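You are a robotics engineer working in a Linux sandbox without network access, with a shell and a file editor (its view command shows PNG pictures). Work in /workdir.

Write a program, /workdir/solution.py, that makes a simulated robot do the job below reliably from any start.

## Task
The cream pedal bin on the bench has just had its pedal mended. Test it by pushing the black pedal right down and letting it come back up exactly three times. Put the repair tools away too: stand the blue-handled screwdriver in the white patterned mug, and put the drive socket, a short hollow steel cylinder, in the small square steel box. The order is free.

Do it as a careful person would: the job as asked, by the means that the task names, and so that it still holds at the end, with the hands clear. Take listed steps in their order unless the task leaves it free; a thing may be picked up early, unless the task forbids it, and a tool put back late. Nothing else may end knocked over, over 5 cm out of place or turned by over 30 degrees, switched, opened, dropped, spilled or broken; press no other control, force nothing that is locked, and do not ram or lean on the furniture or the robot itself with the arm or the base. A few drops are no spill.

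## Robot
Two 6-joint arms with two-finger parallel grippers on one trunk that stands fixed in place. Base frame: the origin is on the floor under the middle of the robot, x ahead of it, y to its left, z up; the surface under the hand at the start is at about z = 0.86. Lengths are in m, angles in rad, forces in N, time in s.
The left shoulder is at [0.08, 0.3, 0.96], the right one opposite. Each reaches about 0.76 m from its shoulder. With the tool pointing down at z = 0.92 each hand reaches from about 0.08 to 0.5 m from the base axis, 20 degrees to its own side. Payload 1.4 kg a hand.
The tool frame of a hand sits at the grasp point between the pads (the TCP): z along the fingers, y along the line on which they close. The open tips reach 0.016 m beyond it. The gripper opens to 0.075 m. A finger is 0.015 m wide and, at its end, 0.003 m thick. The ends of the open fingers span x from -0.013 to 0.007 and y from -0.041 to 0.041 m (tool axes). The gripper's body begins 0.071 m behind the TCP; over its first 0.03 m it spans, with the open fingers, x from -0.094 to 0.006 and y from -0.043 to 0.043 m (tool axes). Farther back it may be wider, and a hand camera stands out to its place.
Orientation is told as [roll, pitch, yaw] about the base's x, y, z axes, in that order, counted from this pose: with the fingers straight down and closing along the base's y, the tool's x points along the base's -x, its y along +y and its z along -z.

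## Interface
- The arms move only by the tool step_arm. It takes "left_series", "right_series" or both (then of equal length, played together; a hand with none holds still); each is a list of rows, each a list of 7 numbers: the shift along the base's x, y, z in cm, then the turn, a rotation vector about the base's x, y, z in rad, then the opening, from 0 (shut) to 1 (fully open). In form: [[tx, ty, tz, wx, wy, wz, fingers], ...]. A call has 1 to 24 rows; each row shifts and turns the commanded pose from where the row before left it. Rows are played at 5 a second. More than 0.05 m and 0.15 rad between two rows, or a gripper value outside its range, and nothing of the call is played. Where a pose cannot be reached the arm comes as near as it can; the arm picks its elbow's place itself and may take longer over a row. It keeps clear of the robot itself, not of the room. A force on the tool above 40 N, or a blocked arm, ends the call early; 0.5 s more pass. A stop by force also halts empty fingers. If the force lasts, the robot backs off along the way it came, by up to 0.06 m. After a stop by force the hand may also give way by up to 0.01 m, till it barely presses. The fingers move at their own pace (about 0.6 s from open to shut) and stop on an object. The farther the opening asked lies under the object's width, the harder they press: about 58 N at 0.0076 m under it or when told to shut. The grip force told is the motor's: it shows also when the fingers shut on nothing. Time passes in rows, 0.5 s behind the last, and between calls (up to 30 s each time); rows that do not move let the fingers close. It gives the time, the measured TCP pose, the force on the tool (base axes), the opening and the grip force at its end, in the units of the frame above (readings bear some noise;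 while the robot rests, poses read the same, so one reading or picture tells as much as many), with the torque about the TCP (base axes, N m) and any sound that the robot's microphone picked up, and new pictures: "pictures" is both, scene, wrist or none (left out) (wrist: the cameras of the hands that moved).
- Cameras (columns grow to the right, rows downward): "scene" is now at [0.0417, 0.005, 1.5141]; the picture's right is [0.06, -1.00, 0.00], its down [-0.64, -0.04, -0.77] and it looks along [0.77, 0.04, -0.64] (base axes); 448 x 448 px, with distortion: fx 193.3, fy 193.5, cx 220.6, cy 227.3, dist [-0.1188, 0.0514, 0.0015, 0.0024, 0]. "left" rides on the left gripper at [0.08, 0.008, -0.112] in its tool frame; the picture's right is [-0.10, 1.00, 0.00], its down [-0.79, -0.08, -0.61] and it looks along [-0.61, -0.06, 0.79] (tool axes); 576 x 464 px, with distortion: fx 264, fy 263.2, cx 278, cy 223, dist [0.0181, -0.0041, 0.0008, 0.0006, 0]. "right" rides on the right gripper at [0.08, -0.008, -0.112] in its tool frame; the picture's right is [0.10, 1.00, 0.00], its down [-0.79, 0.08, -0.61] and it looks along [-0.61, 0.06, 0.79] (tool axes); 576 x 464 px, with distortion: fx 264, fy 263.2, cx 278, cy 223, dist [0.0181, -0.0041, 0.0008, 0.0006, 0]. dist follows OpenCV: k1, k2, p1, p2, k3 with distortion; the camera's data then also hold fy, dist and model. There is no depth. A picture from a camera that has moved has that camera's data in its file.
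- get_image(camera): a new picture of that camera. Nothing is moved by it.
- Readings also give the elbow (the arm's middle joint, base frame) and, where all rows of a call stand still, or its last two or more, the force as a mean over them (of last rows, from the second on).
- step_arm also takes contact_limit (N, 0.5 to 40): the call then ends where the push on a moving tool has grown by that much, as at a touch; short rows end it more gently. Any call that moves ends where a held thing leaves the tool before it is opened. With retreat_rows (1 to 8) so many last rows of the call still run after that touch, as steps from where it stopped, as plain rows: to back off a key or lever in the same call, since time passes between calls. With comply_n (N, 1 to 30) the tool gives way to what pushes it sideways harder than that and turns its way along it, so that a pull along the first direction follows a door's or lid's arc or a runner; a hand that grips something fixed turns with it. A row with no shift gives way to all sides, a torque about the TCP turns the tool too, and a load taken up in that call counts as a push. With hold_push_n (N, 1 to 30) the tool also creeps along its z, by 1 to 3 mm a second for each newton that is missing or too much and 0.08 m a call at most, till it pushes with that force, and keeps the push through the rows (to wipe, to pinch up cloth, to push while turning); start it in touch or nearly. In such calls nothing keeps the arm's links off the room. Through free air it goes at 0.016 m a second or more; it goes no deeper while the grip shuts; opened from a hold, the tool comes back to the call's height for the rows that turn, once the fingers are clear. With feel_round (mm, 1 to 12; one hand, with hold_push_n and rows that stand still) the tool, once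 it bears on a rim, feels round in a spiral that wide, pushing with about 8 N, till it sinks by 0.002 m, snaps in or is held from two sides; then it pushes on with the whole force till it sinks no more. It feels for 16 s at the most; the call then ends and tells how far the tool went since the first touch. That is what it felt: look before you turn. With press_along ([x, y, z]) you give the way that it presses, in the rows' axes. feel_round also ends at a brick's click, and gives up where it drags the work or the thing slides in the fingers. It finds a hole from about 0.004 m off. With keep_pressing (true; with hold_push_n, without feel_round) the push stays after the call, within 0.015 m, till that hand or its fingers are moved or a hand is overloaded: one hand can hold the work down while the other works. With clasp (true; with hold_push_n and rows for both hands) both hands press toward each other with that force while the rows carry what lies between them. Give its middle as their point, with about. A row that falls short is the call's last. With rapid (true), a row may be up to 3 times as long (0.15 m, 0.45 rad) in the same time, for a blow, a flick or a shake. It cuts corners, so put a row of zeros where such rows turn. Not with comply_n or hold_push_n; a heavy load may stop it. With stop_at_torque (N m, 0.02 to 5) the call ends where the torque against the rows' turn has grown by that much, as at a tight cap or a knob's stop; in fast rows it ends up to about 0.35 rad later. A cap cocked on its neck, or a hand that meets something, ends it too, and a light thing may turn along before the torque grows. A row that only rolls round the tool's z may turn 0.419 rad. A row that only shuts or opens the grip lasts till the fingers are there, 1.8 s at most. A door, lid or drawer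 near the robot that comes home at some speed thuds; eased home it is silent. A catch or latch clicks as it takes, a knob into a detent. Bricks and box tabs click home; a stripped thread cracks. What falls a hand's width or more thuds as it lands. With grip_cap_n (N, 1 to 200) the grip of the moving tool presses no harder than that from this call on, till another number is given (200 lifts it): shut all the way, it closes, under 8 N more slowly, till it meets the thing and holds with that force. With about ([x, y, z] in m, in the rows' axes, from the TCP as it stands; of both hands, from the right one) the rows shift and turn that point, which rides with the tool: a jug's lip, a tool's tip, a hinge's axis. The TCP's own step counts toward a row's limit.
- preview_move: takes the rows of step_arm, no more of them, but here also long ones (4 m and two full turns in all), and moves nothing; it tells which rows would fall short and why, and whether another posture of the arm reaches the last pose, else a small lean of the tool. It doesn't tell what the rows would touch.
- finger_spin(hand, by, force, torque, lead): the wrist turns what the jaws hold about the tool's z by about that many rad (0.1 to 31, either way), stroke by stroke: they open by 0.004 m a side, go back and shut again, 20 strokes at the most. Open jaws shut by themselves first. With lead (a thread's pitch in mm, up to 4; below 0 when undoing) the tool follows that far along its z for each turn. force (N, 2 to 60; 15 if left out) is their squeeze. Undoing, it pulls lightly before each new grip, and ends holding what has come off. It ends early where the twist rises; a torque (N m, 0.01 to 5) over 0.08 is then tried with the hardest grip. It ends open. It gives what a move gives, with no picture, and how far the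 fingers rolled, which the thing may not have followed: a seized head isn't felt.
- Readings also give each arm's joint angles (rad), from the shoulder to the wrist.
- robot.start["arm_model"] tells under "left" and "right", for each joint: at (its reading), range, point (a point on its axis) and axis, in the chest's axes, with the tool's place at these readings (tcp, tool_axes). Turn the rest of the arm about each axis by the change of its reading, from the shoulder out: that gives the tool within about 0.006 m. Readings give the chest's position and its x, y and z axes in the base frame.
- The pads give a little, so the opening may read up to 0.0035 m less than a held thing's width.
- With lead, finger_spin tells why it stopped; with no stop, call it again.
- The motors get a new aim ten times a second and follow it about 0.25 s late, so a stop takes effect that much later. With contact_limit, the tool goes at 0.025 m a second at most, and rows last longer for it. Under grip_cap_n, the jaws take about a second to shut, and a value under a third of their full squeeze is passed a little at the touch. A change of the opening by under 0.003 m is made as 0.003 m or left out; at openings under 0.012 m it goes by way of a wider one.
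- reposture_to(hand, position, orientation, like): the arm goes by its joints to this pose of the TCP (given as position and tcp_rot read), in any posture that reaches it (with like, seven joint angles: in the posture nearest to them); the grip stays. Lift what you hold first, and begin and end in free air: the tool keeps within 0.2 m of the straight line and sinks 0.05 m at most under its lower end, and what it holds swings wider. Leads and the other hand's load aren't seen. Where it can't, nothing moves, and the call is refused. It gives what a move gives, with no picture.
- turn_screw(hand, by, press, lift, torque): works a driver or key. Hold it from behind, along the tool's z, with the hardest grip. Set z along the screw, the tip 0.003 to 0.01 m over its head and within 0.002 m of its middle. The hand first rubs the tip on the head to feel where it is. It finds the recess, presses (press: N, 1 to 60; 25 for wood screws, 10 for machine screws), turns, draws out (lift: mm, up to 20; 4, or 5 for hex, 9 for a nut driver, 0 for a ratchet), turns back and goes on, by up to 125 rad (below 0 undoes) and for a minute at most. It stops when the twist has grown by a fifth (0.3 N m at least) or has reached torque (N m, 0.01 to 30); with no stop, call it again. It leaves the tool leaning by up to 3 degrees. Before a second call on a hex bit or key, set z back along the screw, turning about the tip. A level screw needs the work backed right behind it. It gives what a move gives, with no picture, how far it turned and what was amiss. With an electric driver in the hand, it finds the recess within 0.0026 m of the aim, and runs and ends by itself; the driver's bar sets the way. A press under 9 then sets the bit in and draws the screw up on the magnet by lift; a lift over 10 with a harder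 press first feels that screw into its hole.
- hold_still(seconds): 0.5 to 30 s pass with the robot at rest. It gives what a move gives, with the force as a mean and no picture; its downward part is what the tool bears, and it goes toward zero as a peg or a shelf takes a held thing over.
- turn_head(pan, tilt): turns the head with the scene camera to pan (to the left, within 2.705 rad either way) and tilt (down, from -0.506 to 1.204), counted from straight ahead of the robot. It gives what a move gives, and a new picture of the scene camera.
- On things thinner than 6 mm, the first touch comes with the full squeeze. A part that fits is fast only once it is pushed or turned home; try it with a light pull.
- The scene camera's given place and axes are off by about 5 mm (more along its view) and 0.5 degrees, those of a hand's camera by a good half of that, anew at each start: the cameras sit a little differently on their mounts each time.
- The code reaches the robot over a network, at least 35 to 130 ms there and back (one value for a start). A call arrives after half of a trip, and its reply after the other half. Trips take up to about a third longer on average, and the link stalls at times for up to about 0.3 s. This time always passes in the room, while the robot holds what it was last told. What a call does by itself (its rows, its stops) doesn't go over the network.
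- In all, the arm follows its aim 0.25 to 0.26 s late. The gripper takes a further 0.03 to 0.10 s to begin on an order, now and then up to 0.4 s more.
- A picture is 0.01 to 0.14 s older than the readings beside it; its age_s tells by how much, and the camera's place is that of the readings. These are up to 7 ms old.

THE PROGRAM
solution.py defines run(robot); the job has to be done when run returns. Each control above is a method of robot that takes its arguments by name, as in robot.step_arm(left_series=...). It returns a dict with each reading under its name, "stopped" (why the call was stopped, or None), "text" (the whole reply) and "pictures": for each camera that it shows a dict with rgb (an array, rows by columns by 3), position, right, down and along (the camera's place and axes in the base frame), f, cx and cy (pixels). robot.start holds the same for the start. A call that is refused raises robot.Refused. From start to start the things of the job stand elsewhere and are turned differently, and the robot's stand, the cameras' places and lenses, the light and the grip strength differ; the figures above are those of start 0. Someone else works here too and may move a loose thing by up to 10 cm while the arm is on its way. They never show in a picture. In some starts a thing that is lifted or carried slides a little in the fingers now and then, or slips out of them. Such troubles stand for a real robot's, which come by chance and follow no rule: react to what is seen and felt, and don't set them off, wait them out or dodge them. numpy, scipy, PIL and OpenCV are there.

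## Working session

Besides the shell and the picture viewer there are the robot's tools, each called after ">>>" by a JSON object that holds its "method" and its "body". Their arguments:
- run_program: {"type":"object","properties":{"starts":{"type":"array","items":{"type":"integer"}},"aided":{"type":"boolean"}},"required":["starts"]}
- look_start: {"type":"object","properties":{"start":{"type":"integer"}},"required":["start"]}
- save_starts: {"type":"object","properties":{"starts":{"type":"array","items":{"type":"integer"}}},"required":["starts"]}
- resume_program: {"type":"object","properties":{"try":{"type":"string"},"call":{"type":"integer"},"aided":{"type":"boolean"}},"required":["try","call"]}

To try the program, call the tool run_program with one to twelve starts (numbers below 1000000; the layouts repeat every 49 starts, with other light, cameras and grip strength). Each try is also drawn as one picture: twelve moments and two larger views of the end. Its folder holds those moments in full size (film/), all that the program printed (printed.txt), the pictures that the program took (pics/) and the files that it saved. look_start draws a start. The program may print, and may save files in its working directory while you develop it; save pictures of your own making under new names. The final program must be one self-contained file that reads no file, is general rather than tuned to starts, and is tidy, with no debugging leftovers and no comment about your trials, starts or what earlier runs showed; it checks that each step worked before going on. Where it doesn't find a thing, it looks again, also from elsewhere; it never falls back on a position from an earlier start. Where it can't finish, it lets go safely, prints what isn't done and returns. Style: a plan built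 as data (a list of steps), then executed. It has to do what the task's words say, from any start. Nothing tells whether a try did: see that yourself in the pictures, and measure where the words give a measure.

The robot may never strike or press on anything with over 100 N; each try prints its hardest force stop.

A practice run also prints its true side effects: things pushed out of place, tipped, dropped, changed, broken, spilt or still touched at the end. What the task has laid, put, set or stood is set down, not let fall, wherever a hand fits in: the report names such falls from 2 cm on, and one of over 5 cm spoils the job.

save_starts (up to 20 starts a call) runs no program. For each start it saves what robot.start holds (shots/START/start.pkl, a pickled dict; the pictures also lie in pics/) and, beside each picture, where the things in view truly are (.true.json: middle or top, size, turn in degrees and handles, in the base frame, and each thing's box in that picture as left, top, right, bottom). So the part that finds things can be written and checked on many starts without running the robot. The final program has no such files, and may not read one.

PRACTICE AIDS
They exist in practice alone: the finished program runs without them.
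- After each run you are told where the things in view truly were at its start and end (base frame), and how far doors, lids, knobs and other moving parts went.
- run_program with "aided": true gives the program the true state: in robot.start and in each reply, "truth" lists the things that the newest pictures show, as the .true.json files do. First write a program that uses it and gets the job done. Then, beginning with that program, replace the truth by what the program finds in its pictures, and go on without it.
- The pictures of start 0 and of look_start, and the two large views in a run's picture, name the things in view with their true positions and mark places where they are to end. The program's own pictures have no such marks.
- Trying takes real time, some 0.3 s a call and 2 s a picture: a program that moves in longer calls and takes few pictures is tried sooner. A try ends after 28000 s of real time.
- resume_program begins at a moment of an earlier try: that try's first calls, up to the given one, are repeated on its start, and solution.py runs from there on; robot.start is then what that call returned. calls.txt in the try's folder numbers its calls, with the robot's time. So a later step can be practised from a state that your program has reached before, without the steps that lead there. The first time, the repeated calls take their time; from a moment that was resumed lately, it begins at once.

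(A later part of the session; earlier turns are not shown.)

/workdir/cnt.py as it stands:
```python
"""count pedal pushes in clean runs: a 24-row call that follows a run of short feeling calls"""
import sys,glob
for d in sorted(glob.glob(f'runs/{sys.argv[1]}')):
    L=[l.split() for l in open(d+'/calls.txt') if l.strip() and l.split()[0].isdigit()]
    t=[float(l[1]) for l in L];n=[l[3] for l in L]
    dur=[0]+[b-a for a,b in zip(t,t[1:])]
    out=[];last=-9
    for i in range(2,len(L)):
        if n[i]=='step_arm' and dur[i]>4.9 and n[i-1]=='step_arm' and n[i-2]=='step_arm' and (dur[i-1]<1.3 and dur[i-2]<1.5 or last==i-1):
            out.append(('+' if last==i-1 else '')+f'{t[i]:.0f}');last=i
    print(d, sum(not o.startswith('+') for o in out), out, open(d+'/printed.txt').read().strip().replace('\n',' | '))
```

View /workdir/runs/048_start946042/film.png

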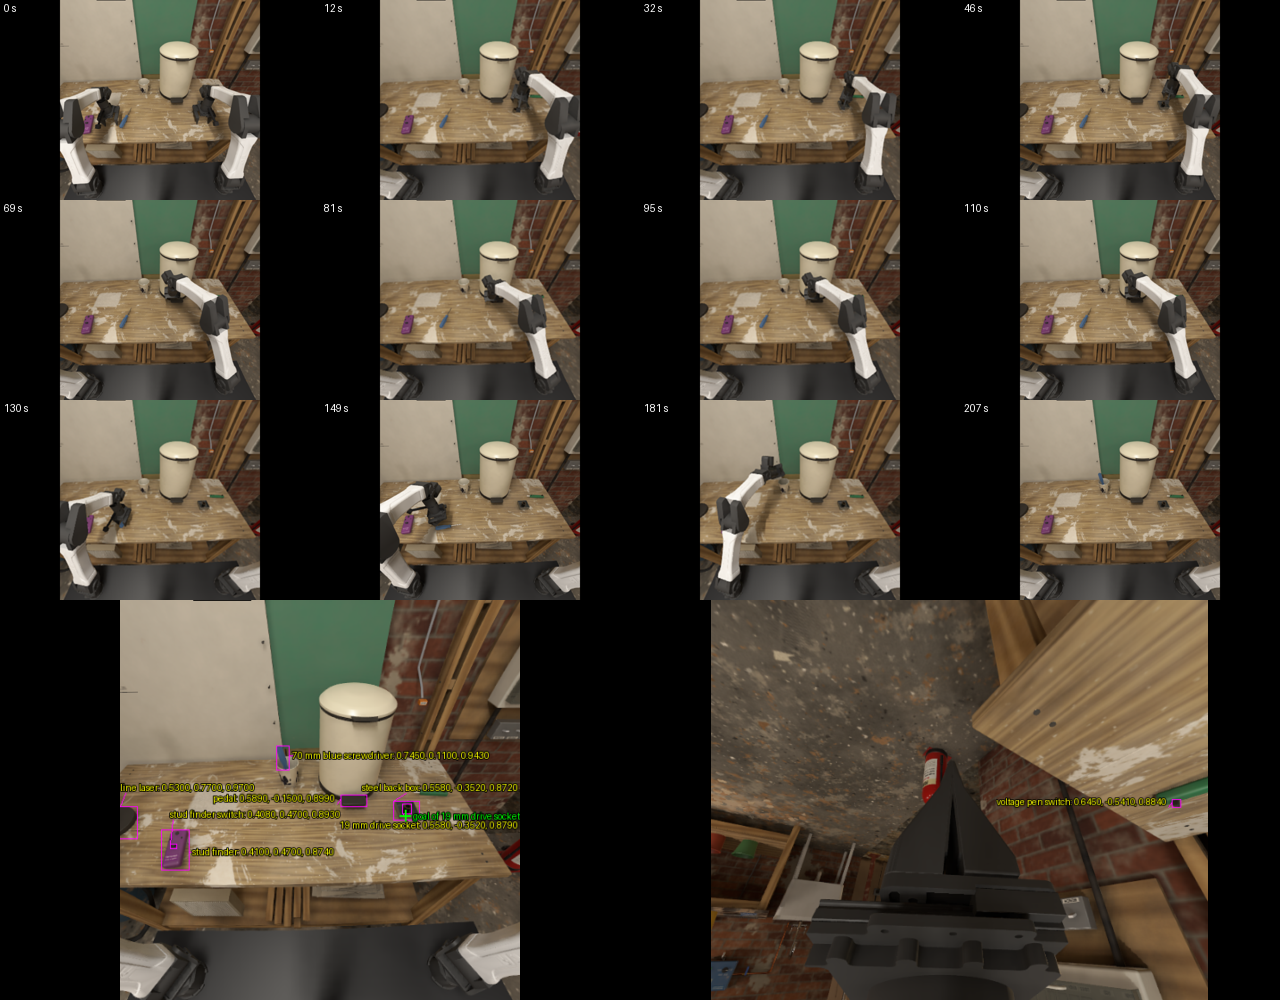

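>>> {"method": "run_program", "body": {"starts": [763659,287684,96391,416219,41633,579167,654003,33942,886465,677400,592891,609198]}}

```text
start 763659: the program ran to its end; ended at 166 s after 121 calls; force stops 0; side effects: none; picture: runs/049_start763659/film.png
truly, at the start (base frame, m): pedal middle [0.734, -0.05, 0.899], turned to -0.0 degrees (shut 0.0, open 6.0); 70 mm blue screwdriver middle [0.531, 0.094, 0.873], turned 46.0 degrees; site mug top [0.748, 0.239, 0.866], turned 160.0 degrees; 19 mm drive socket middle [0.663, -0.097, 0.875], turned 82.0 degrees; steel back box top [0.571, -0.235, 0.863], turned 118.0 degrees; steel back box middle [0.571, -0.235, 0.872], turned 118.0 degrees; stud finder middle [0.51, 0.57, 0.874], turned -80.0 degrees; patterned mug middle [0.73, 0.245, 0.913], turned 160.0 degrees; voltage pen middle [0.795, -0.388, 0.87], turned 85.0 degrees; voltage pen switch middle [0.79, -0.441, 0.884], turned to -0.0 degrees (shut 0.0, open 40.0)
truly, at the end (base frame, m): pedal middle [0.734, -0.05, 0.899], turned to -0.0 degrees (shut 0.0, open 6.0); 70 mm blue screwdriver middle [0.735, 0.241, 0.943], turned -2.0 degrees; site mug top [0.748, 0.239, 0.866], turned 160.0 degrees; 19 mm drive socket middle [0.582, -0.235, 0.879], turned 77.0 degrees; steel back box top [0.571, -0.235, 0.863], turned 117.0 degrees; stud finder switch middle [0.508, 0.57, 0.893], turned to -0.0 degrees (shut 0.0, open 40.0); stud finder middle [0.51, 0.57, 0.874], turned -80.0 degrees
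truly, parts that move: pedal turns from 0 (shut) to 6 (open) degrees: -0 at the start, -0 to 6.5 on the way, -0 at the end; voltage pen switch turns from 0 (shut) to 40 (open) degrees: -0 at the start, -0 to -0 on the way, -0 at the end; stud finder switch turns from 0 (shut) to 40 (open) degrees: -0 at the start, -0 to -0 on the way, -0 at the end; pedal bin lid turns from 0 (shut) to 94 (open) degrees: -0 at the start, -0 to 36.9 on the way, -0 at the end; wall screw slides from 0 (shut) to 20 (open) mm: 0 at the start, 0 to 0 on the way, 0 at the end
All done.

start 287684: the program ran to its end; ended at 203 s after 146 calls; force stops 1, the hardest at 40 N; side effects: none; picture: runs/049_start287684/film.png
truly, at the start (base frame, m): pedal middle [0.622, -0.15, 0.899], turned to -0.0 degrees (shut 0.0, open 6.0); 70 mm blue screwdriver middle [0.439, 0.17, 0.873], turned -41.0 degrees; site mug top [0.576, 0.036, 0.866], turned 2.0 degrees; 19 mm drive socket middle [0.5, -0.313, 0.875], turned 62.0 degrees; steel back box top [0.708, -0.346, 0.863], turned -153.0 degrees; stud finder switch middle [0.408, 0.47, 0.893], turned to -0.0 degrees (shut 0.0, open 40.0); stud finder middle [0.41, 0.47, 0.874], turned -80.0 degrees; steel back box middle [0.708, -0.346, 0.872], turned -153.0 degrees; patterned mug middle [0.595, 0.037, 0.913], turned 2.0 degrees; voltage pen middle [0.683, -0.488, 0.87], turned 85.0 degrees; voltage pen switch middle [0.678, -0.541, 0.884], turned to -0.0 degrees (shut 0.0, open 40.0); pedal bin middle [0.772, -0.15, 1.032], turned -90.0 degrees
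truly, at the end (base frame, m): pedal middle [0.622, -0.15, 0.899], turned to -0.0 degrees (shut 0.0, open 6.0); 70 mm blue screwdriver middle [0.589, 0.037, 0.942], turned -161.0 degrees; 19 mm drive socket middle [0.715, -0.349, 0.879], turned 62.0 degrees; steel back box top [0.708, -0.346, 0.863], turned -153.0 degrees; extractor nozzle middle [0.351, 0.777, 0.889], turned 1.0 degrees; stud finder middle [0.41, 0.47, 0.874], turned -80.0 degrees; line laser middle [0.53, 0.77, 0.97], turned -90.0 degrees
truly, parts that move: pedal turns from 0 (shut) to 6 (open) degrees: -0 at the start, -0 to 6.5 on the way, -0 at the end; stud finder switch turns from 0 (shut) to 40 (open) degrees: -0 at the start, -0 to -0 on the way, -0 at the end; voltage pen switch turns from 0 (shut) to 40 (open) degrees: -0 at the start, -0 to -0 on the way, -0 at the end; pedal bin lid turns from 0 (shut) to 94 (open) degrees: -0 at the start, -0 to 22.1 on the way, -0 at the end; wall screw slides from 0 (shut) to 20 (open) mm: 0 at the start, 0 to 0 on the way, 0 at the end
first press of the pedal: stopped in row 17 (right hand): the force on the tool passed its limit at 40 N (the readings are from after the stop); the commanded pose is now the measured one
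All done.

start 96391: the program ran to its end; ended at 189 s after 141 calls; force stops 0; side effects: none; picture: runs/049_start96391/film.png
truly, at the start (base frame, m): pedal middle [0.65, -0.162, 0.899], turned to -0.0 degrees (shut 0.0, open 6.0); 70 mm blue screwdriver middle [0.555, -0.067, 0.873], turned 11.0 degrees; site mug top [0.742, 0.166, 0.866], turned -85.0 degrees; 19 mm drive socket middle [0.619, -0.362, 0.875], turned 10.0 degrees; steel back box top [0.489, -0.457, 0.863], turned 179.0 degrees; steel back box middle [0.489, -0.457, 0.872], turned 179.0 degrees; stud finder switch middle [0.558, 0.52, 0.893], turned to -0.0 degrees (shut 0.0, open 40.0); stud finder middle [0.56, 0.52, 0.874], turned -80.0 degrees; patterned mug middle [0.744, 0.147, 0.913], turned -85.0 degrees; voltage pen middle [0.711, -0.5, 0.87], turned 85.0 degrees; voltage pen switch middle [0.706, -0.553, 0.884], turned to -0.0 degrees (shut 0.0, open 40.0); pedal bin middle [0.8, -0.162, 1.032], turned -90.0 degrees
truly, at the end (base frame, m): pedal middle [0.65, -0.162, 0.899], turned to -0.0 degrees (shut 0.0, open 6.0); 70 mm blue screwdriver middle [0.73, 0.17, 0.943], turned -15.0 degrees; site mug top [0.742, 0.166, 0.866], turned -85.0 degrees; 19 mm drive socket middle [0.494, -0.457, 0.879], turned -1.0 degrees; steel back box top [0.487, -0.457, 0.863], turned 180.0 degrees; steel back box middle [0.487, -0.457, 0.872], turned 180.0 degrees; stud finder middle [0.56, 0.52, 0.874], turned -80.0 degrees
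truly, parts that move: pedal turns from 0 (shut) to 6 (open) degrees: -0 at the start, -0 to 6.5 on the way, -0 at the end; stud finder switch turns from 0 (shut) to 40 (open) degrees: -0 at the start, -0 to -0 on the way, -0 at the end; voltage pen switch turns from 0 (shut) to 40 (open) degrees: -0 at the start, -0 to -0 on the way, -0 at the end; pedal bin lid turns from 0 (shut) to 94 (open) degrees: -0 at the start, -0 to 25.7 on the way, -0 at the end; wall screw slides from 0 (shut) to 20 (open) mm: 0 at the start, 0 to 0 on the way, 0 at the end
All done.

start 416219: the program ran to its end; ended at 192 s after 148 calls; force stops 0; side effects: none; picture: runs/049_start416219/film.png
truly, at the start (base frame, m): pedal middle [0.6, 0.07, 0.899], turned to -0.0 degrees (shut 0.0, open 6.0); 70 mm blue screwdriver middle [0.465, 0.305, 0.873], turned 101.0 degrees; site mug top [0.566, 0.276, 0.866], turned 77.0 degrees; 19 mm drive socket middle [0.53, -0.054, 0.875], turned 100.0 degrees; steel back box top [0.491, -0.139, 0.863], turned 152.0 degrees; patterned mug middle [0.57, 0.294, 0.913], turned 77.0 degrees; steel back box middle [0.491, -0.139, 0.872], turned 152.0 degrees; voltage pen middle [0.661, -0.268, 0.87], turned 85.0 degrees; stud finder middle [0.51, 0.57, 0.874], turned -80.0 degrees; pedal bin middle [0.75, 0.07, 1.032], turned -90.0 degrees
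truly, at the end (base frame, m): pedal middle [0.6, 0.07, 0.899], turned to -0.0 degrees (shut 0.0, open 6.0); 70 mm blue screwdriver middle [0.578, 0.273, 0.942], turned 161.0 degrees; 19 mm drive socket middle [0.488, -0.142, 0.879], turned 86.0 degrees; steel back box top [0.49, -0.14, 0.863], turned 152.0 degrees; stud finder middle [0.51, 0.57, 0.874], turned -80.0 degrees; extractor nozzle middle [0.451, 0.877, 0.889], turned 1.0 degrees
truly, parts that move: pedal turns from 0 (shut) to 6 (open) degrees: -0 at the start, -0 to 6.5 on the way, -0 at the end; pedal bin lid turns from 0 (shut) to 94 (open) degrees: -0 at the start, -0 to 23.8 on the way, -0 at the end; stud finder switch turns from 0 (shut) to 40 (open) degrees: -0 at the start, -0 to -0 on the way, -0 at the end; voltage pen switch turns from 0 (shut) to 40 (open) degrees: -0 at the start, -0 to -0 on the way, -0 at the end; wall screw slides from 0 (shut) to 20 (open) mm: 0 at the start, 0 to 0 on the way, 0 at the end
All done.

start 41633: the program ran to its end; ended at 190 s after 146 calls; force stops 0; side effects: none; picture: runs/049_start41633/film.png
truly, at the start (base frame, m): pedal middle [0.6, 0.004, 0.899], turned to -0.0 degrees (shut 0.0, open 6.0); 70 mm blue screwdriver middle [0.433, 0.204, 0.873], turned -94.0 degrees; 19 mm drive socket middle [0.412, 0.006, 0.875], turned 36.0 degrees; steel back box top [0.488, -0.201, 0.863], turned -8.0 degrees; steel back box middle [0.488, -0.201, 0.872], turned -8.0 degrees; patterned mug middle [0.535, 0.294, 0.913], turned 96.0 degrees; voltage pen middle [0.661, -0.334, 0.87], turned 85.0 degrees; stud finder middle [0.51, 0.57, 0.874], turned -80.0 degrees
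truly, at the end (base frame, m): pedal middle [0.6, 0.004, 0.899], turned to -0.0 degrees (shut 0.0, open 6.0); 70 mm blue screwdriver middle [0.55, 0.276, 0.942], turned 179.0 degrees; 19 mm drive socket middle [0.49, -0.203, 0.879], turned 19.0 degrees; steel back box top [0.488, -0.201, 0.863], turned -8.0 degrees; stud finder middle [0.51, 0.57, 0.874], turned -80.0 degrees; extractor nozzle middle [0.451, 0.877, 0.889], turned 1.0 degrees
truly, parts that move: pedal turns from 0 (shut) to 6 (open) degrees: -0 at the start, -0 to 6.5 on the way, -0 at the end; pedal bin lid turns from 0 (shut) to 94 (open) degrees: -0 at the start, -0 to 30.4 on the way, -0 at the end; stud finder switch turns from 0 (shut) to 40 (open) degrees: -0 at the start, -0 to -0 on the way, -0 at the end; voltage pen switch turns from 0 (shut) to 40 (open) degrees: -0 at the start, -0 to -0 on the way, -0 at the end
All done.

start 579167: the program ran to its end; ended at 158 s after 118 calls; force stops 0; side effects: none; picture: runs/049_start579167/film.png
truly, at the start (base frame, m): pedal middle [0.686, -0.1, 0.899], turned to -0.0 degrees (shut 0.0, open 6.0); 70 mm blue screwdriver middle [0.45, 0.077, 0.873], turned -118.0 degrees; site mug top [0.712, 0.161, 0.866], turned -77.0 degrees; 19 mm drive socket middle [0.573, -0.158, 0.875], turned 83.0 degrees; steel back box middle [0.595, -0.345, 0.872], turned 166.0 degrees; stud finder switch middle [0.508, 0.52, 0.893], turned to -0.0 degrees (shut 0.0, open 40.0); stud finder middle [0.51, 0.52, 0.874], turned -80.0 degrees; patterned mug middle [0.716, 0.143, 0.913], turned -77.0 degrees; voltage pen middle [0.747, -0.438, 0.87], turned 85.0 degrees; voltage pen switch middle [0.742, -0.491, 0.884], turned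 to -0.0 degrees (shut 0.0, open 40.0)
truly, at the end (base frame, m): pedal middle [0.686, -0.1, 0.899], turned to -0.0 degrees (shut 0.0, open 6.0); 70 mm blue screwdriver middle [0.724, 0.157, 0.943], turned 171.0 degrees; site mug top [0.712, 0.161, 0.866], turned -77.0 degrees; 19 mm drive socket middle [0.603, -0.345, 0.879], turned 84.0 degrees; steel back box top [0.595, -0.345, 0.863], turned 166.0 degrees; stud finder switch middle [0.508, 0.52, 0.893], turned to -0.0 degrees (shut 0.0, open 40.0); stud finder middle [0.51, 0.52, 0.874], turned -80.0 degrees; steel back box middle [0.595, -0.345, 0.872], turned 166.0 degrees
truly, parts that move: pedal turns from 0 (shut) to 6 (open) degrees: -0 at the start, -0 to 6.5 on the way, -0 at the end; stud finder switch turns from 0 (shut) to 40 (open) degrees: -0 at the start, -0 to -0 on the way, -0 at the end; voltage pen switch turns from 0 (shut) to 40 (open) degrees: -0 at the start, -0 to -0 on the way, -0 at the end; pedal bin lid turns from 0 (shut) to 94 (open) degrees: -0 at the start, -0 to 6.9 on the way, -0 at the end; wall screw slides from 0 (shut) to 20 (open) mm: 0 at the start, 0 to 0 on the way, 0 at the end
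All done.

start 654003: the program ran to its end; ended at 192 s after 141 calls; force stops 0; side effects: none; picture: runs/049_start654003/film.png
truly, at the start (base frame, m): pedal middle [0.618, 0.05, 0.899], turned to -0.0 degrees (shut 0.0, open 6.0); 70 mm blue screwdriver middle [0.529, 0.141, 0.873], turned 16.0 degrees; site mug top [0.757, 0.302, 0.866], turned 80.0 degrees; 19 mm drive socket middle [0.387, -0.068, 0.875], turned 139.0 degrees; steel back box top [0.458, -0.152, 0.863], turned 125.0 degrees; steel back box middle [0.458, -0.152, 0.872], turned 125.0 degrees; voltage pen middle [0.679, -0.288, 0.87], turned 85.0 degrees; patterned mug middle [0.76, 0.32, 0.913], turned 80.0 degrees; pedal bin middle [0.768, 0.05, 1.032], turned -90.0 degrees
truly, at the end (base frame, m): pedal middle [0.618, 0.05, 0.899], turned to -0.0 degrees (shut 0.0, open 6.0); 70 mm blue screwdriver middle [0.745, 0.297, 0.942], turned 15.0 degrees; site mug top [0.757, 0.302, 0.866], turned 80.0 degrees; 19 mm drive socket middle [0.459, -0.149, 0.879], turned 133.0 degrees; steel back box top [0.458, -0.149, 0.863], turned 125.0 degrees; stud finder middle [0.41, 0.67, 0.874], turned -80.0 degrees
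truly, parts that move: pedal turns from 0 (shut) to 6 (open) degrees: -0 at the start, -0 to 6.5 on the way, -0 at the end; voltage pen switch turns from 0 (shut) to 40 (open) degrees: -0 at the start, -0 to -0 on the way, -0 at the end; pedal bin lid turns from 0 (shut) to 94 (open) degrees: -0 at the start, -0 to 27.6 on the way, -0 at the end; wall screw slides from 0 (shut) to 20 (open) mm: 0 at the start, 0 to 0 on the way, 0 at the end
All done.

start 33942: the program ran to its end; ended at 170 s after 119 calls; force stops 0; side effects: none; picture: runs/049_start33942/film.png
truly, at the start (base frame, m): pedal middle [0.527, -0.05, 0.899], turned to -0.0 degrees (shut 0.0, open 6.0); 70 mm blue screwdriver middle [0.457, 0.072, 0.873], turned -90.0 degrees; site mug top [0.584, 0.306, 0.866], turned 66.0 degrees; 19 mm drive socket middle [0.425, -0.127, 0.875], turned 61.0 degrees; steel back box top [0.487, -0.249, 0.863], turned 92.0 degrees; steel back box middle [0.487, -0.249, 0.872], turned 92.0 degrees; patterned mug middle [0.591, 0.323, 0.913], turned 66.0 degrees; voltage pen middle [0.588, -0.388, 0.87], turned 85.0 degrees; stud finder middle [0.51, 0.57, 0.874], turned -80.0 degrees; pedal bin middle [0.677, -0.05, 1.032], turned -90.0 degrees
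truly, at the end (base frame, m): pedal middle [0.527, -0.05, 0.899], turned to -0.0 degrees (shut 0.0, open 6.0); 70 mm blue screwdriver middle [0.596, 0.301, 0.943], turned 138.0 degrees; 19 mm drive socket middle [0.491, -0.254, 0.879], turned 68.0 degrees; steel back box top [0.488, -0.25, 0.863], turned 92.0 degrees; stud finder middle [0.51, 0.57, 0.874], turned -80.0 degrees; extractor nozzle middle [0.451, 0.877, 0.889], turned 1.0 degrees; voltage pen middle [0.588, -0.388, 0.87], turned 85.0 degrees
truly, parts that move: pedal turns from 0 (shut) to 6 (open) degrees: -0 at the start, -0 to 6.5 on the way, -0 at the end; pedal bin lid turns from 0 (shut) to 94 (open) degrees: -0 at the start, -0 to 24.8 on the way, -0 at the end; stud finder switch turns from 0 (shut) to 40 (open) degrees: -0 at the start, -0 to -0 on the way, -0 at the end
All done.

start 886465: the program ran to its end; ended at 205 s after 145 calls; force stops 1, the hardest at 40 N; side effects: none; picture: runs/049_start886465/film.png
truly, at the start (base frame, m): pedal middle [0.6, -0.098, 0.899], turned to -0.0 degrees (shut 0.0, open 6.0); 70 mm blue screwdriver middle [0.502, 0.055, 0.873], turned -171.0 degrees; 19 mm drive socket middle [0.462, -0.345, 0.875], turned 160.0 degrees; steel back box middle [0.55, -0.3, 0.872], turned -166.0 degrees; patterned mug middle [0.626, 0.171, 0.913], turned 51.0 degrees; stud finder middle [0.51, 0.57, 0.874], turned -80.0 degrees; voltage pen middle [0.661, -0.436, 0.87], turned 85.0 degrees; voltage pen switch middle [0.656, -0.489, 0.884], turned to -0.0 degrees (shut 0.0, open 40.0); pedal bin middle [0.75, -0.098, 1.032], turned -90.0 degrees
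truly, at the end (base frame, m): pedal middle [0.6, -0.098, 0.899], turned to -0.0 degrees (shut 0.0, open 6.0); 70 mm blue screwdriver middle [0.602, 0.163, 0.943], turned -42.0 degrees; 19 mm drive socket middle [0.554, -0.301, 0.879], turned 145.0 degrees; steel back box top [0.55, -0.3, 0.863], turned -166.0 degrees; stud finder switch middle [0.508, 0.57, 0.893], turned to -0.0 degrees (shut 0.0, open 40.0); stud finder middle [0.51, 0.57, 0.874], turned -80.0 degrees
truly, parts that move: pedal turns from 0 (shut) to 6 (open) degrees: -0 at the start, -0 to 6.5 on the way, -0 at the end; voltage pen switch turns from 0 (shut) to 40 (open) degrees: -0 at the start, -0 to -0 on the way, -0 at the end; stud finder switch turns from 0 (shut) to 40 (open) degrees: -0 at the start, -0 to -0 on the way, -0 at the end; pedal bin lid turns from 0 (shut) to 94 (open) degrees: -0 at the start, -0 to 18 on the way, -0 at the end; wall screw slides from 0 (shut) to 20 (open) mm: 0 at the start, 0 to 0 on the way, 0 at the end
second press of the pedal: stopped in row 17 (right hand): the force on the tool passed its limit at 40 N (the readings are from after the stop); the commanded pose is now the measured one
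All done.

start 677400: the program ran to its end; ended at 170 s after 115 calls; force stops 0; side effects: none; picture: runs/049_start677400/film.png
truly, at the start (base frame, m): pedal middle [0.631, 0.05, 0.899], turned to -0.0 degrees (shut 0.0, open 6.0); 70 mm blue screwdriver middle [0.453, 0.176, 0.873], turned -104.0 degrees; site mug top [0.661, 0.245, 0.866], turned 112.0 degrees; 19 mm drive socket middle [0.414, -0.039, 0.875], turned -145.0 degrees; steel back box top [0.611, -0.228, 0.863], turned 11.0 degrees; steel back box middle [0.611, -0.228, 0.872], turned 11.0 degrees; patterned mug middle [0.654, 0.262, 0.913], turned 112.0 degrees; voltage pen middle [0.692, -0.288, 0.87], turned 85.0 degrees
truly, at the end (base frame, m): pedal middle [0.631, 0.05, 0.899], turned to -0.0 degrees (shut 0.0, open 6.0); 70 mm blue screwdriver middle [0.648, 0.247, 0.943], turned 6.0 degrees; site mug top [0.661, 0.245, 0.866], turned 112.0 degrees; 19 mm drive socket middle [0.621, -0.234, 0.879], turned -177.0 degrees; steel back box top [0.616, -0.232, 0.863], turned 12.0 degrees; stud finder middle [0.41, 0.67, 0.874], turned -80.0 degrees
truly, parts that move: pedal turns from 0 (shut) to 6 (open) degrees: -0 at the start, -0 to 6.5 on the way, -0 at the end; stud finder switch turns from 0 (shut) to 40 (open) degrees: -0 at the start, -0 to -0 on the way, -0 at the end; pedal bin lid turns from 0 (shut) to 94 (open) degrees: -0 at the start, -0 to 21.5 on the way, -0 at the end; voltage pen switch turns from 0 (shut) to 40 (open) degrees: -0 at the start, -0 to -0 on the way, -0 at the end; wall screw slides from 0 (shut) to 20 (open) mm: 0 at the start, 0 to 0 on the way, 0 at the end
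All done.

start 592891: the program ran to its end; ended at 172 s after 120 calls; force stops 0; side effects: none; picture: runs/049_start592891/film.png
truly, at the start (base frame, m): pedal middle [0.684, -0.1, 0.899], turned to -0.0 degrees (shut 0.0, open 6.0); 70 mm blue screwdriver middle [0.454, 0.169, 0.873], turned 98.0 degrees; site mug top [0.708, 0.163, 0.866], turned 129.0 degrees; 19 mm drive socket middle [0.568, -0.051, 0.875], turned -41.0 degrees; steel back box top [0.586, -0.276, 0.863], turned -28.0 degrees; steel back box middle [0.586, -0.276, 0.872], turned -28.0 degrees; stud finder switch middle [0.508, 0.52, 0.893], turned to -0.0 degrees (shut 0.0, open 40.0); stud finder middle [0.51, 0.52, 0.874], turned -80.0 degrees; patterned mug middle [0.696, 0.177, 0.913], turned 129.0 degrees; voltage pen middle [0.745, -0.438, 0.87], turned 85.0 degrees; voltage pen switch middle [0.74, -0.491, 0.884], turned to -0.0 degrees (shut 0.0, open 40.0)
truly, at the end (base frame, m): pedal middle [0.684, -0.1, 0.899], turned to -0.0 degrees (shut 0.0, open 6.0); 70 mm blue screwdriver middle [0.711, 0.152, 0.942], turned 121.0 degrees; site mug top [0.707, 0.164, 0.866], turned 129.0 degrees; 19 mm drive socket middle [0.586, -0.275, 0.879], turned -64.0 degrees; steel back box top [0.586, -0.274, 0.863], turned -28.0 degrees; stud finder switch middle [0.508, 0.52, 0.893], turned to -0.0 degrees (shut 0.0, open 40.0); stud finder middle [0.51, 0.52, 0.874], turned -80.0 degrees; extractor nozzle middle [0.451, 0.827, 0.889], turned 1.0 degrees
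truly, parts that move: pedal turns from 0 (shut) to 6 (open) degrees: -0 at the start, -0 to 6.5 on the way, -0 at the end; stud finder switch turns from 0 (shut) to 40 (open) degrees: -0 at the start, -0 to -0 on the way, -0 at the end; voltage pen switch turns from 0 (shut) to 40 (open) degrees: -0 at the start, -0 to -0 on the way, -0 at the end; pedal bin lid turns from 0 (shut) to 94 (open) degrees: -0 at the start, -0 to 16.5 on the way, -0 at the end; wall screw slides from 0 (shut) to 20 (open) mm: 0 at the start, 0 to 0 on the way, 0 at the end
All done.

start 609198: the program ran to its end; ended at 164 s after 122 calls; force stops 0; side effects: none; picture: runs/049_start609198/film.png
truly, at the start (base frame, m): pedal middle [0.559, 0.05, 0.899], turned to -0.0 degrees (shut 0.0, open 6.0); 70 mm blue screwdriver middle [0.448, 0.214, 0.873], turned -142.0 degrees; site mug top [0.679, 0.271, 0.866], turned 18.0 degrees; 19 mm drive socket middle [0.424, -0.037, 0.875], turned 86.0 degrees; steel back box top [0.512, -0.151, 0.863], turned -24.0 degrees; steel back box middle [0.512, -0.151, 0.872], turned -24.0 degrees; voltage pen middle [0.62, -0.288, 0.87], turned 85.0 degrees; patterned mug middle [0.697, 0.277, 0.913], turned 18.0 degrees; pedal bin middle [0.709, 0.05, 1.032], turned -90.0 degrees
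truly, at the end (base frame, m): pedal middle [0.559, 0.05, 0.899], turned to -0.0 degrees (shut 0.0, open 6.0); 70 mm blue screwdriver middle [0.688, 0.262, 0.943], turned 137.0 degrees; site mug top [0.679, 0.271, 0.866], turned 19.0 degrees; 19 mm drive socket middle [0.514, -0.149, 0.879], turned 68.0 degrees; steel back box top [0.511, -0.149, 0.863], turned -25.0 degrees; stud finder middle [0.41, 0.67, 0.874], turned -80.0 degrees
truly, parts that move: pedal turns from 0 (shut) to 6 (open) degrees: -0 at the start, -0 to 6.5 on the way, -0 at the end; pedal bin lid turns from 0 (shut) to 94 (open) degrees: -0 at the start, -0 to 19.2 on the way, -0 at the end; stud finder switch turns from 0 (shut) to 40 (open) degrees: -0 at the start, -0 to -0 on the way, -0 at the end; voltage pen switch turns from 0 (shut) to 40 (open) degrees: -0 at the start, -0 to -0 on the way, -0 at the end; wall screw slides from 0 (shut) to 20 (open) mm: 0 at the start, 0 to 0 on the way, 0 at the end
All done.
```

```bash
cd /workdir; python cnt.py '049*' | cut -c1-110; for s in 287684 886465; do echo == $s; awk '$2>55 && $2<130 {printf "%s:%s:%s(%.1f) ", $1,$2,$4,$2-p} {p=$2}' runs/049_start$s/calls.txt; echo; ls runs/049_start$s/film; done
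```

```text
runs/049_start287684 2 ['91', '111'] first press of the pedal: stopped in row 17 (right hand): the force on th
runs/049_start33942 3 ['64', '86', '107'] All done.
runs/049_start416219 3 ['67', '87', '108'] All done.
runs/049_start41633 3 ['70', '90', '109'] All done.
runs/049_start579167 3 ['62', '82', '102'] All done.
runs/049_start592891 3 ['67', '89', '110'] All done.
runs/049_start609198 3 ['71', '91', '112'] All done.
runs/049_start654003 3 ['68', '88', '107'] All done.
runs/049_start677400 3 ['72', '92', '113'] All done.
runs/049_start763659 3 ['66', '89', '108'] All done.
runs/049_start886465 2 ['62', '109'] second press of the pedal: stopped in row 17 (right hand): the force on t
runs/049_start96391 3 ['60', '80', '98'] All done.
== 287684
45:55.9:step_arm(0.9) 46:56.7:step_arm(0.8) 47:60.6:step_arm(3.9) 48:62.6:hold_still(2.0) 49:64.0:step_arm(1.4) 50:64.8:reposture_to(0.8) 51:70.0:step_arm(5.2) 52:70.0:get_image(0.0) 53:70.1:get_image(0.1) 54:76.9:step_arm(6.8) 55:76.9:get_image(0.0) 56:79.1:step_arm(2.2) 57:79.1:get_image(0.0) 58:80.7:step_arm(1.6) 59:81.6:step_arm(0.9) 60:82.6:step_arm(1.0) 61:83.5:step_arm(0.9) 62:84.5:step_arm(1.0) 63:85.3:step_arm(0.8) 64:90.7:step_arm(5.4) 65:92.6:step_arm(1.9) 66:93.9:step_arm(1.3) 67:94.0:get_image(0.1) 68:94.0:get_image(0.0) 69:96.1:step_arm(2.1) 70:96.2:get_image(0.1) 71:98.1:step_arm(1.9) 72:98.2:get_image(0.1) 73:99.9:step_arm(1.7) 74:100.9:step_arm(1.0) 75:101.8:step_arm(0.9) 76:102.8:step_arm(1.0) 77:103.7:step_arm(0.9) 78:104.7:step_arm(1.0) 79:105.4:step_arm(0.7) 80:110.8:step_arm(5.4) 81:112.5:step_arm(1.7) 82:113.9:step_arm(1.4) 83:113.9:get_image(0.0) 84:114.0:get_image(0.1) 85:119.8:step_arm(5.8) 86:123.4:step_arm(3.6) 87:123.4:get_image(0.0) 88:126.0:step_arm(2.6) 89:126.0:get_image(0.0) 90:127.6:step_arm(1.6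) 91:128.6:step_arm(1.0) 92:129.5:step_arm(0.9) 
00_0s.png
01_8s.png
02_26s.png
03_43s.png
04_70s.png
05_77s.png
06_94s.png
07_113s.png
08_130s.png
09_150s.png
10_180s.png
11_203s.png
== 886465
43:55.4:step_arm(1.0) 44:56.3:step_arm(0.9) 45:57.1:step_arm(0.8) 46:62.5:step_arm(5.4) 47:64.3:step_arm(1.8) 48:65.6:step_arm(1.3) 49:65.7:get_image(0.1) 50:65.8:get_image(0.1) 51:67.9:step_arm(2.1) 52:68.0:get_image(0.1) 53:70.2:step_arm(2.2) 54:70.3:get_image(0.1) 55:72.0:step_arm(1.7) 56:73.0:step_arm(1.0) 57:74.0:step_arm(1.0) 58:75.0:step_arm(1.0) 59:75.7:step_arm(0.7) 60:79.7:step_arm(4.0) 61:81.7:hold_still(2.0) 62:83.1:step_arm(1.4) 63:83.9:reposture_to(0.8) 64:88.7:step_arm(4.8) 65:88.8:get_image(0.1) 66:88.9:get_image(0.1) 67:95.3:step_arm(6.4) 68:95.4:get_image(0.1) 69:97.7:step_arm(2.3) 70:97.8:get_image(0.1) 71:99.3:step_arm(1.5) 72:100.3:step_arm(1.0) 73:101.3:step_arm(1.0) 74:102.2:step_arm(0.9) 75:103.2:step_arm(1.0) 76:104.0:step_arm(0.8) 77:109.3:step_arm(5.3) 78:111.1:step_arm(1.8) 79:112.5:step_arm(1.4) 80:112.5:get_image(0.0) 81:112.7:get_image(0.2) 82:116.8:step_arm(4.1) 83:116.8:get_image(0.0) 84:119.4:step_arm(2.6) 85:119.5:get_image(0.1) 86:121.2:step_arm(1.7) 87:122.4:step_arm(1.2) 88:123.4:step_arm(1.0) 89:124.3:step_arm(0.9) 90:125.3:step_arm(1.0) 91:126.3:step_arm(1.0) 92:127.0:step_arm(0.7) 93:128.4:step_arm(1.4) 94:129.8:step_arm(1.4) 
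00_0s.png
01_8s.png
02_27s.png
03_43s.png
04_62s.png
05_80s.png
06_89s.png
07_113s.png
08_126s.png
09_144s.png
10_181s.png
11_205s.png
```

View /workdir/runs/049_start287684/film.png

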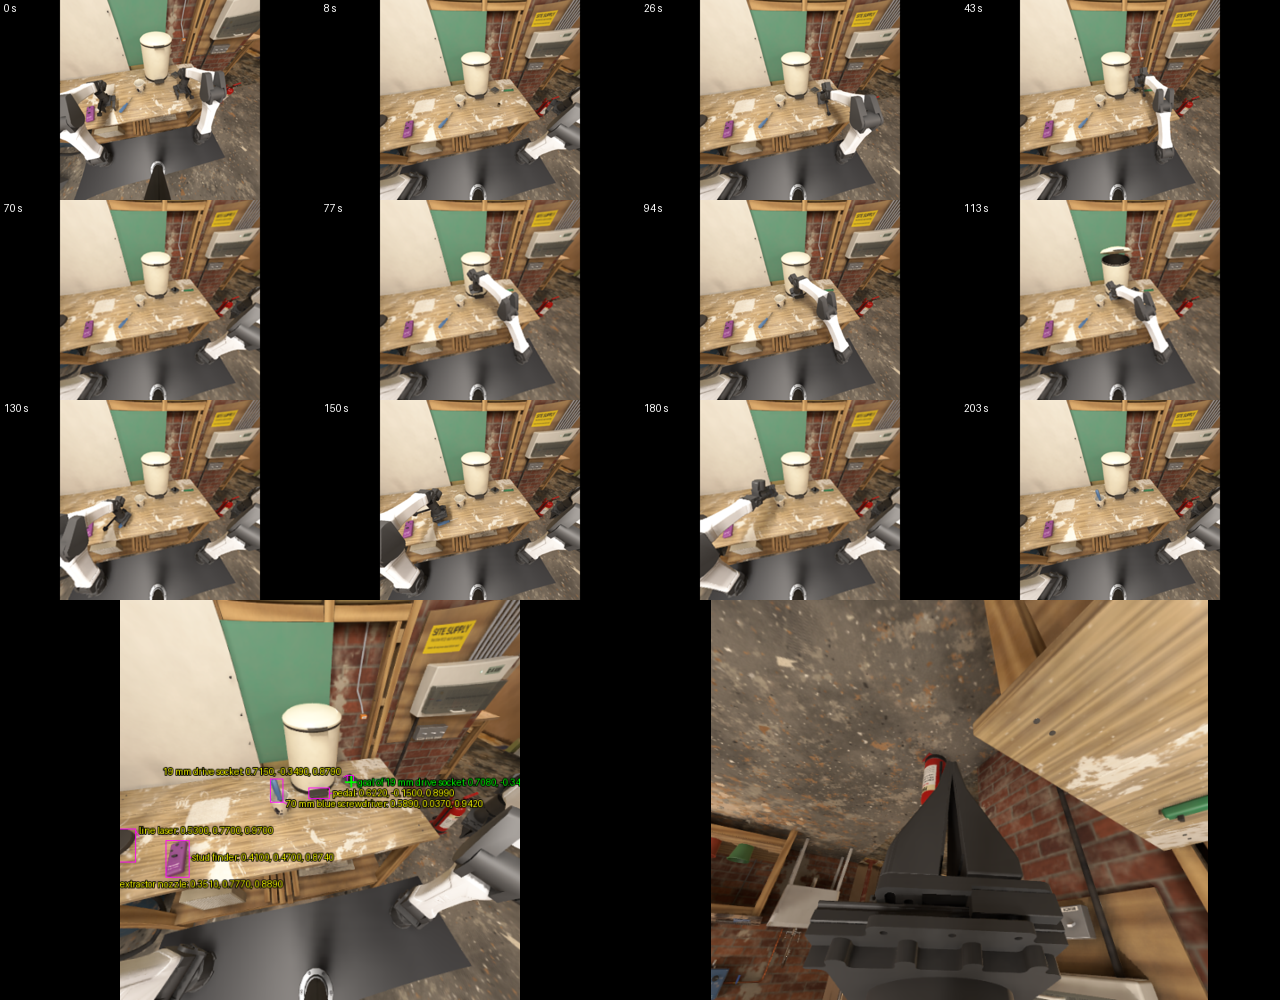

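View /workdir/runs/049_start886465/film.png

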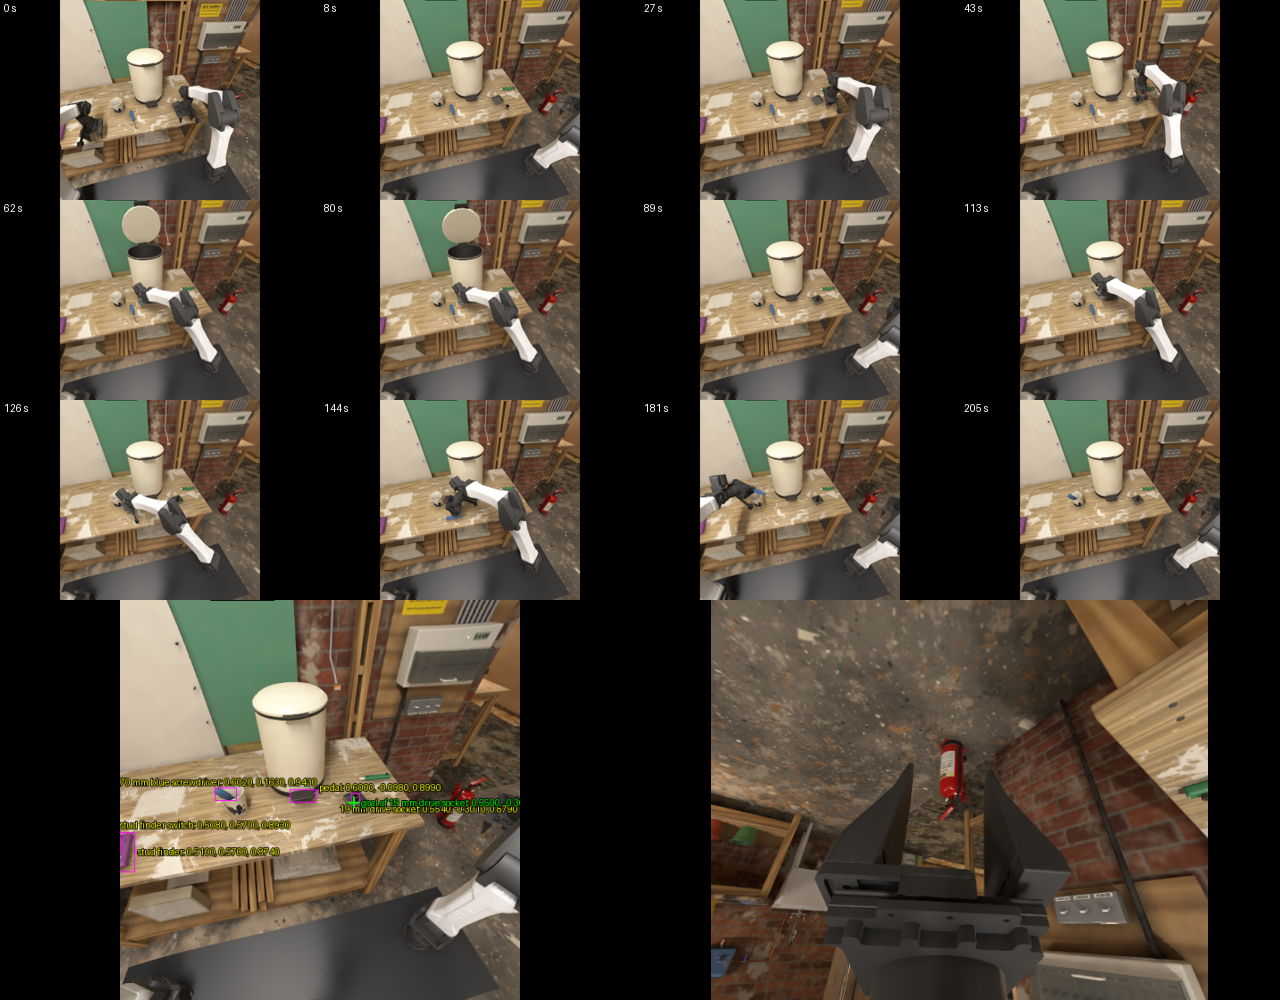

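```bash
cd /workdir; cmp solution.py keep/solution_clean1.py && cat > solution.py <<'E'
def run(robot):
    print(robot.start.get("stopped"), "| heard:", robot.start.get("heard"))
E
cat solution.py
```

```text
def run(robot):
    print(robot.start.get("stopped"), "| heard:", robot.start.get("heard"))
```

>>> {"method": "resume_program", "body": {"try": "049_start287684", "call": 47}}

```text
start 287684: the program ran to its end; ended at 61 s after 0 calls; force stops 1, the hardest at 40 N; side effects: bin pedal is still touched; picture: runs/050_start287684/film.png
truly, at the start (base frame, m): pedal middle [0.622, -0.15, 0.899], turned to -0.0 degrees (shut 0.0, open 6.0); 70 mm blue screwdriver middle [0.439, 0.17, 0.873], turned -41.0 degrees; site mug top [0.576, 0.036, 0.866], turned 2.0 degrees; 19 mm drive socket middle [0.5, -0.313, 0.875], turned 62.0 degrees; steel back box top [0.708, -0.346, 0.863], turned -153.0 degrees; stud finder switch middle [0.408, 0.47, 0.893], turned to -0.0 degrees (shut 0.0, open 40.0); stud finder middle [0.41, 0.47, 0.874], turned -80.0 degrees; steel back box middle [0.708, -0.346, 0.872], turned -153.0 degrees; patterned mug middle [0.595, 0.037, 0.913], turned 2.0 degrees; voltage pen middle [0.683, -0.488, 0.87], turned 85.0 degrees; voltage pen switch middle [0.678, -0.541, 0.884], turned to -0.0 degrees (shut 0.0, open 40.0); pedal bin middle [0.772, -0.15, 1.032], turned -90.0 degrees
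truly, at the end (base frame, m): pedal middle [0.623, -0.15, 0.872], turned to 6.2 degrees (shut 0.0, open 6.0); 70 mm blue screwdriver middle [0.439, 0.17, 0.873], turned -41.0 degrees; site mug top [0.576, 0.036, 0.866], turned 2.0 degrees; pedal bin middle [0.772, -0.15, 1.032], turned -90.0 degrees; patterned mug middle [0.595, 0.037, 0.913], turned 2.0 degrees; extractor nozzle middle [0.351, 0.777, 0.889], turned 1.0 degrees; stud finder switch middle [0.408, 0.47, 0.893], turned to -0.0 degrees (shut 0.0, open 40.0); stud finder middle [0.41, 0.47, 0.874], turned -80.0 degrees; voltage pen middle [0.683, -0.488, 0.87], turned 85.0 degrees; line laser middle [0.53, 0.77, 0.97], turned -90.0 degrees
truly, parts that move: pedal turns from 0 (shut) to 6 (open) degrees: -0 at the start, -0 to 6.2 on the way, 6.2 at the end; stud finder switch turns from 0 (shut) to 40 (open) degrees: -0 at the start, -0 to -0 on the way, -0 at the end; voltage pen switch turns from 0 (shut) to 40 (open) degrees: -0 at the start, -0 to -0 on the way, -0 at the end; pedal bin lid turns from 0 (shut) to 94 (open) degrees: -0 at the start, -0 to -0 on the way, -0 at the end
stopped in row 17 (right hand): the force on the tool passed its limit at 40 N (the readings are from after the stop); the commanded pose is now the measured one | heard: click
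```

```bash
cd /workdir; cp keep/solution_clean1.py solution.py; cmp solution.py runs/049_start609198/solution.py && echo restored; wc -l solution.py
```

```text
restored
1352 solution.py
```

>>> {"method": "run_program", "body": {"starts": [933767]}}

```text
start 933767: the program ran to its end; ended at 167 s after 115 calls; force stops 0; side effects: none; picture: runs/051_start933767/film.png
truly, at the start (base frame, m): pedal middle [0.6, -0.122, 0.899], turned to -0.0 degrees (shut 0.0, open 6.0); 70 mm blue screwdriver middle [0.426, 0.097, 0.873], turned 73.0 degrees; 19 mm drive socket middle [0.428, -0.177, 0.875], turned -52.0 degrees; steel back box middle [0.465, -0.33, 0.872], turned -23.0 degrees; patterned mug middle [0.602, 0.174, 0.913], turned -20.0 degrees; stud finder middle [0.51, 0.57, 0.874], turned -80.0 degrees; voltage pen middle [0.661, -0.46, 0.87], turned 85.0 degrees; voltage pen switch middle [0.656, -0.513, 0.884], turned to -0.0 degrees (shut 0.0, open 40.0)
truly, at the end (base frame, m): pedal middle [0.6, -0.122, 0.899], turned to -0.0 degrees (shut 0.0, open 6.0); 70 mm blue screwdriver middle [0.567, 0.193, 0.949], turned -51.0 degrees; 19 mm drive socket middle [0.467, -0.33, 0.879], turned -59.0 degrees; steel back box top [0.464, -0.328, 0.863], turned -24.0 degrees; stud finder middle [0.51, 0.57, 0.874], turned -80.0 degrees; steel back box middle [0.464, -0.328, 0.872], turned -24.0 degrees
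truly, parts that move: pedal turns from 0 (shut) to 6 (open) degrees: -0 at the start, -0 to 6.5 on the way, -0 at the end; voltage pen switch turns from 0 (shut) to 40 (open) degrees: -0 at the start, -0 to -0 on the way, -0 at the end; pedal bin lid turns from 0 (shut) to 94 (open) degrees: -0 at the start, -0 to 28.6 on the way, -0 at the end
All done.
```

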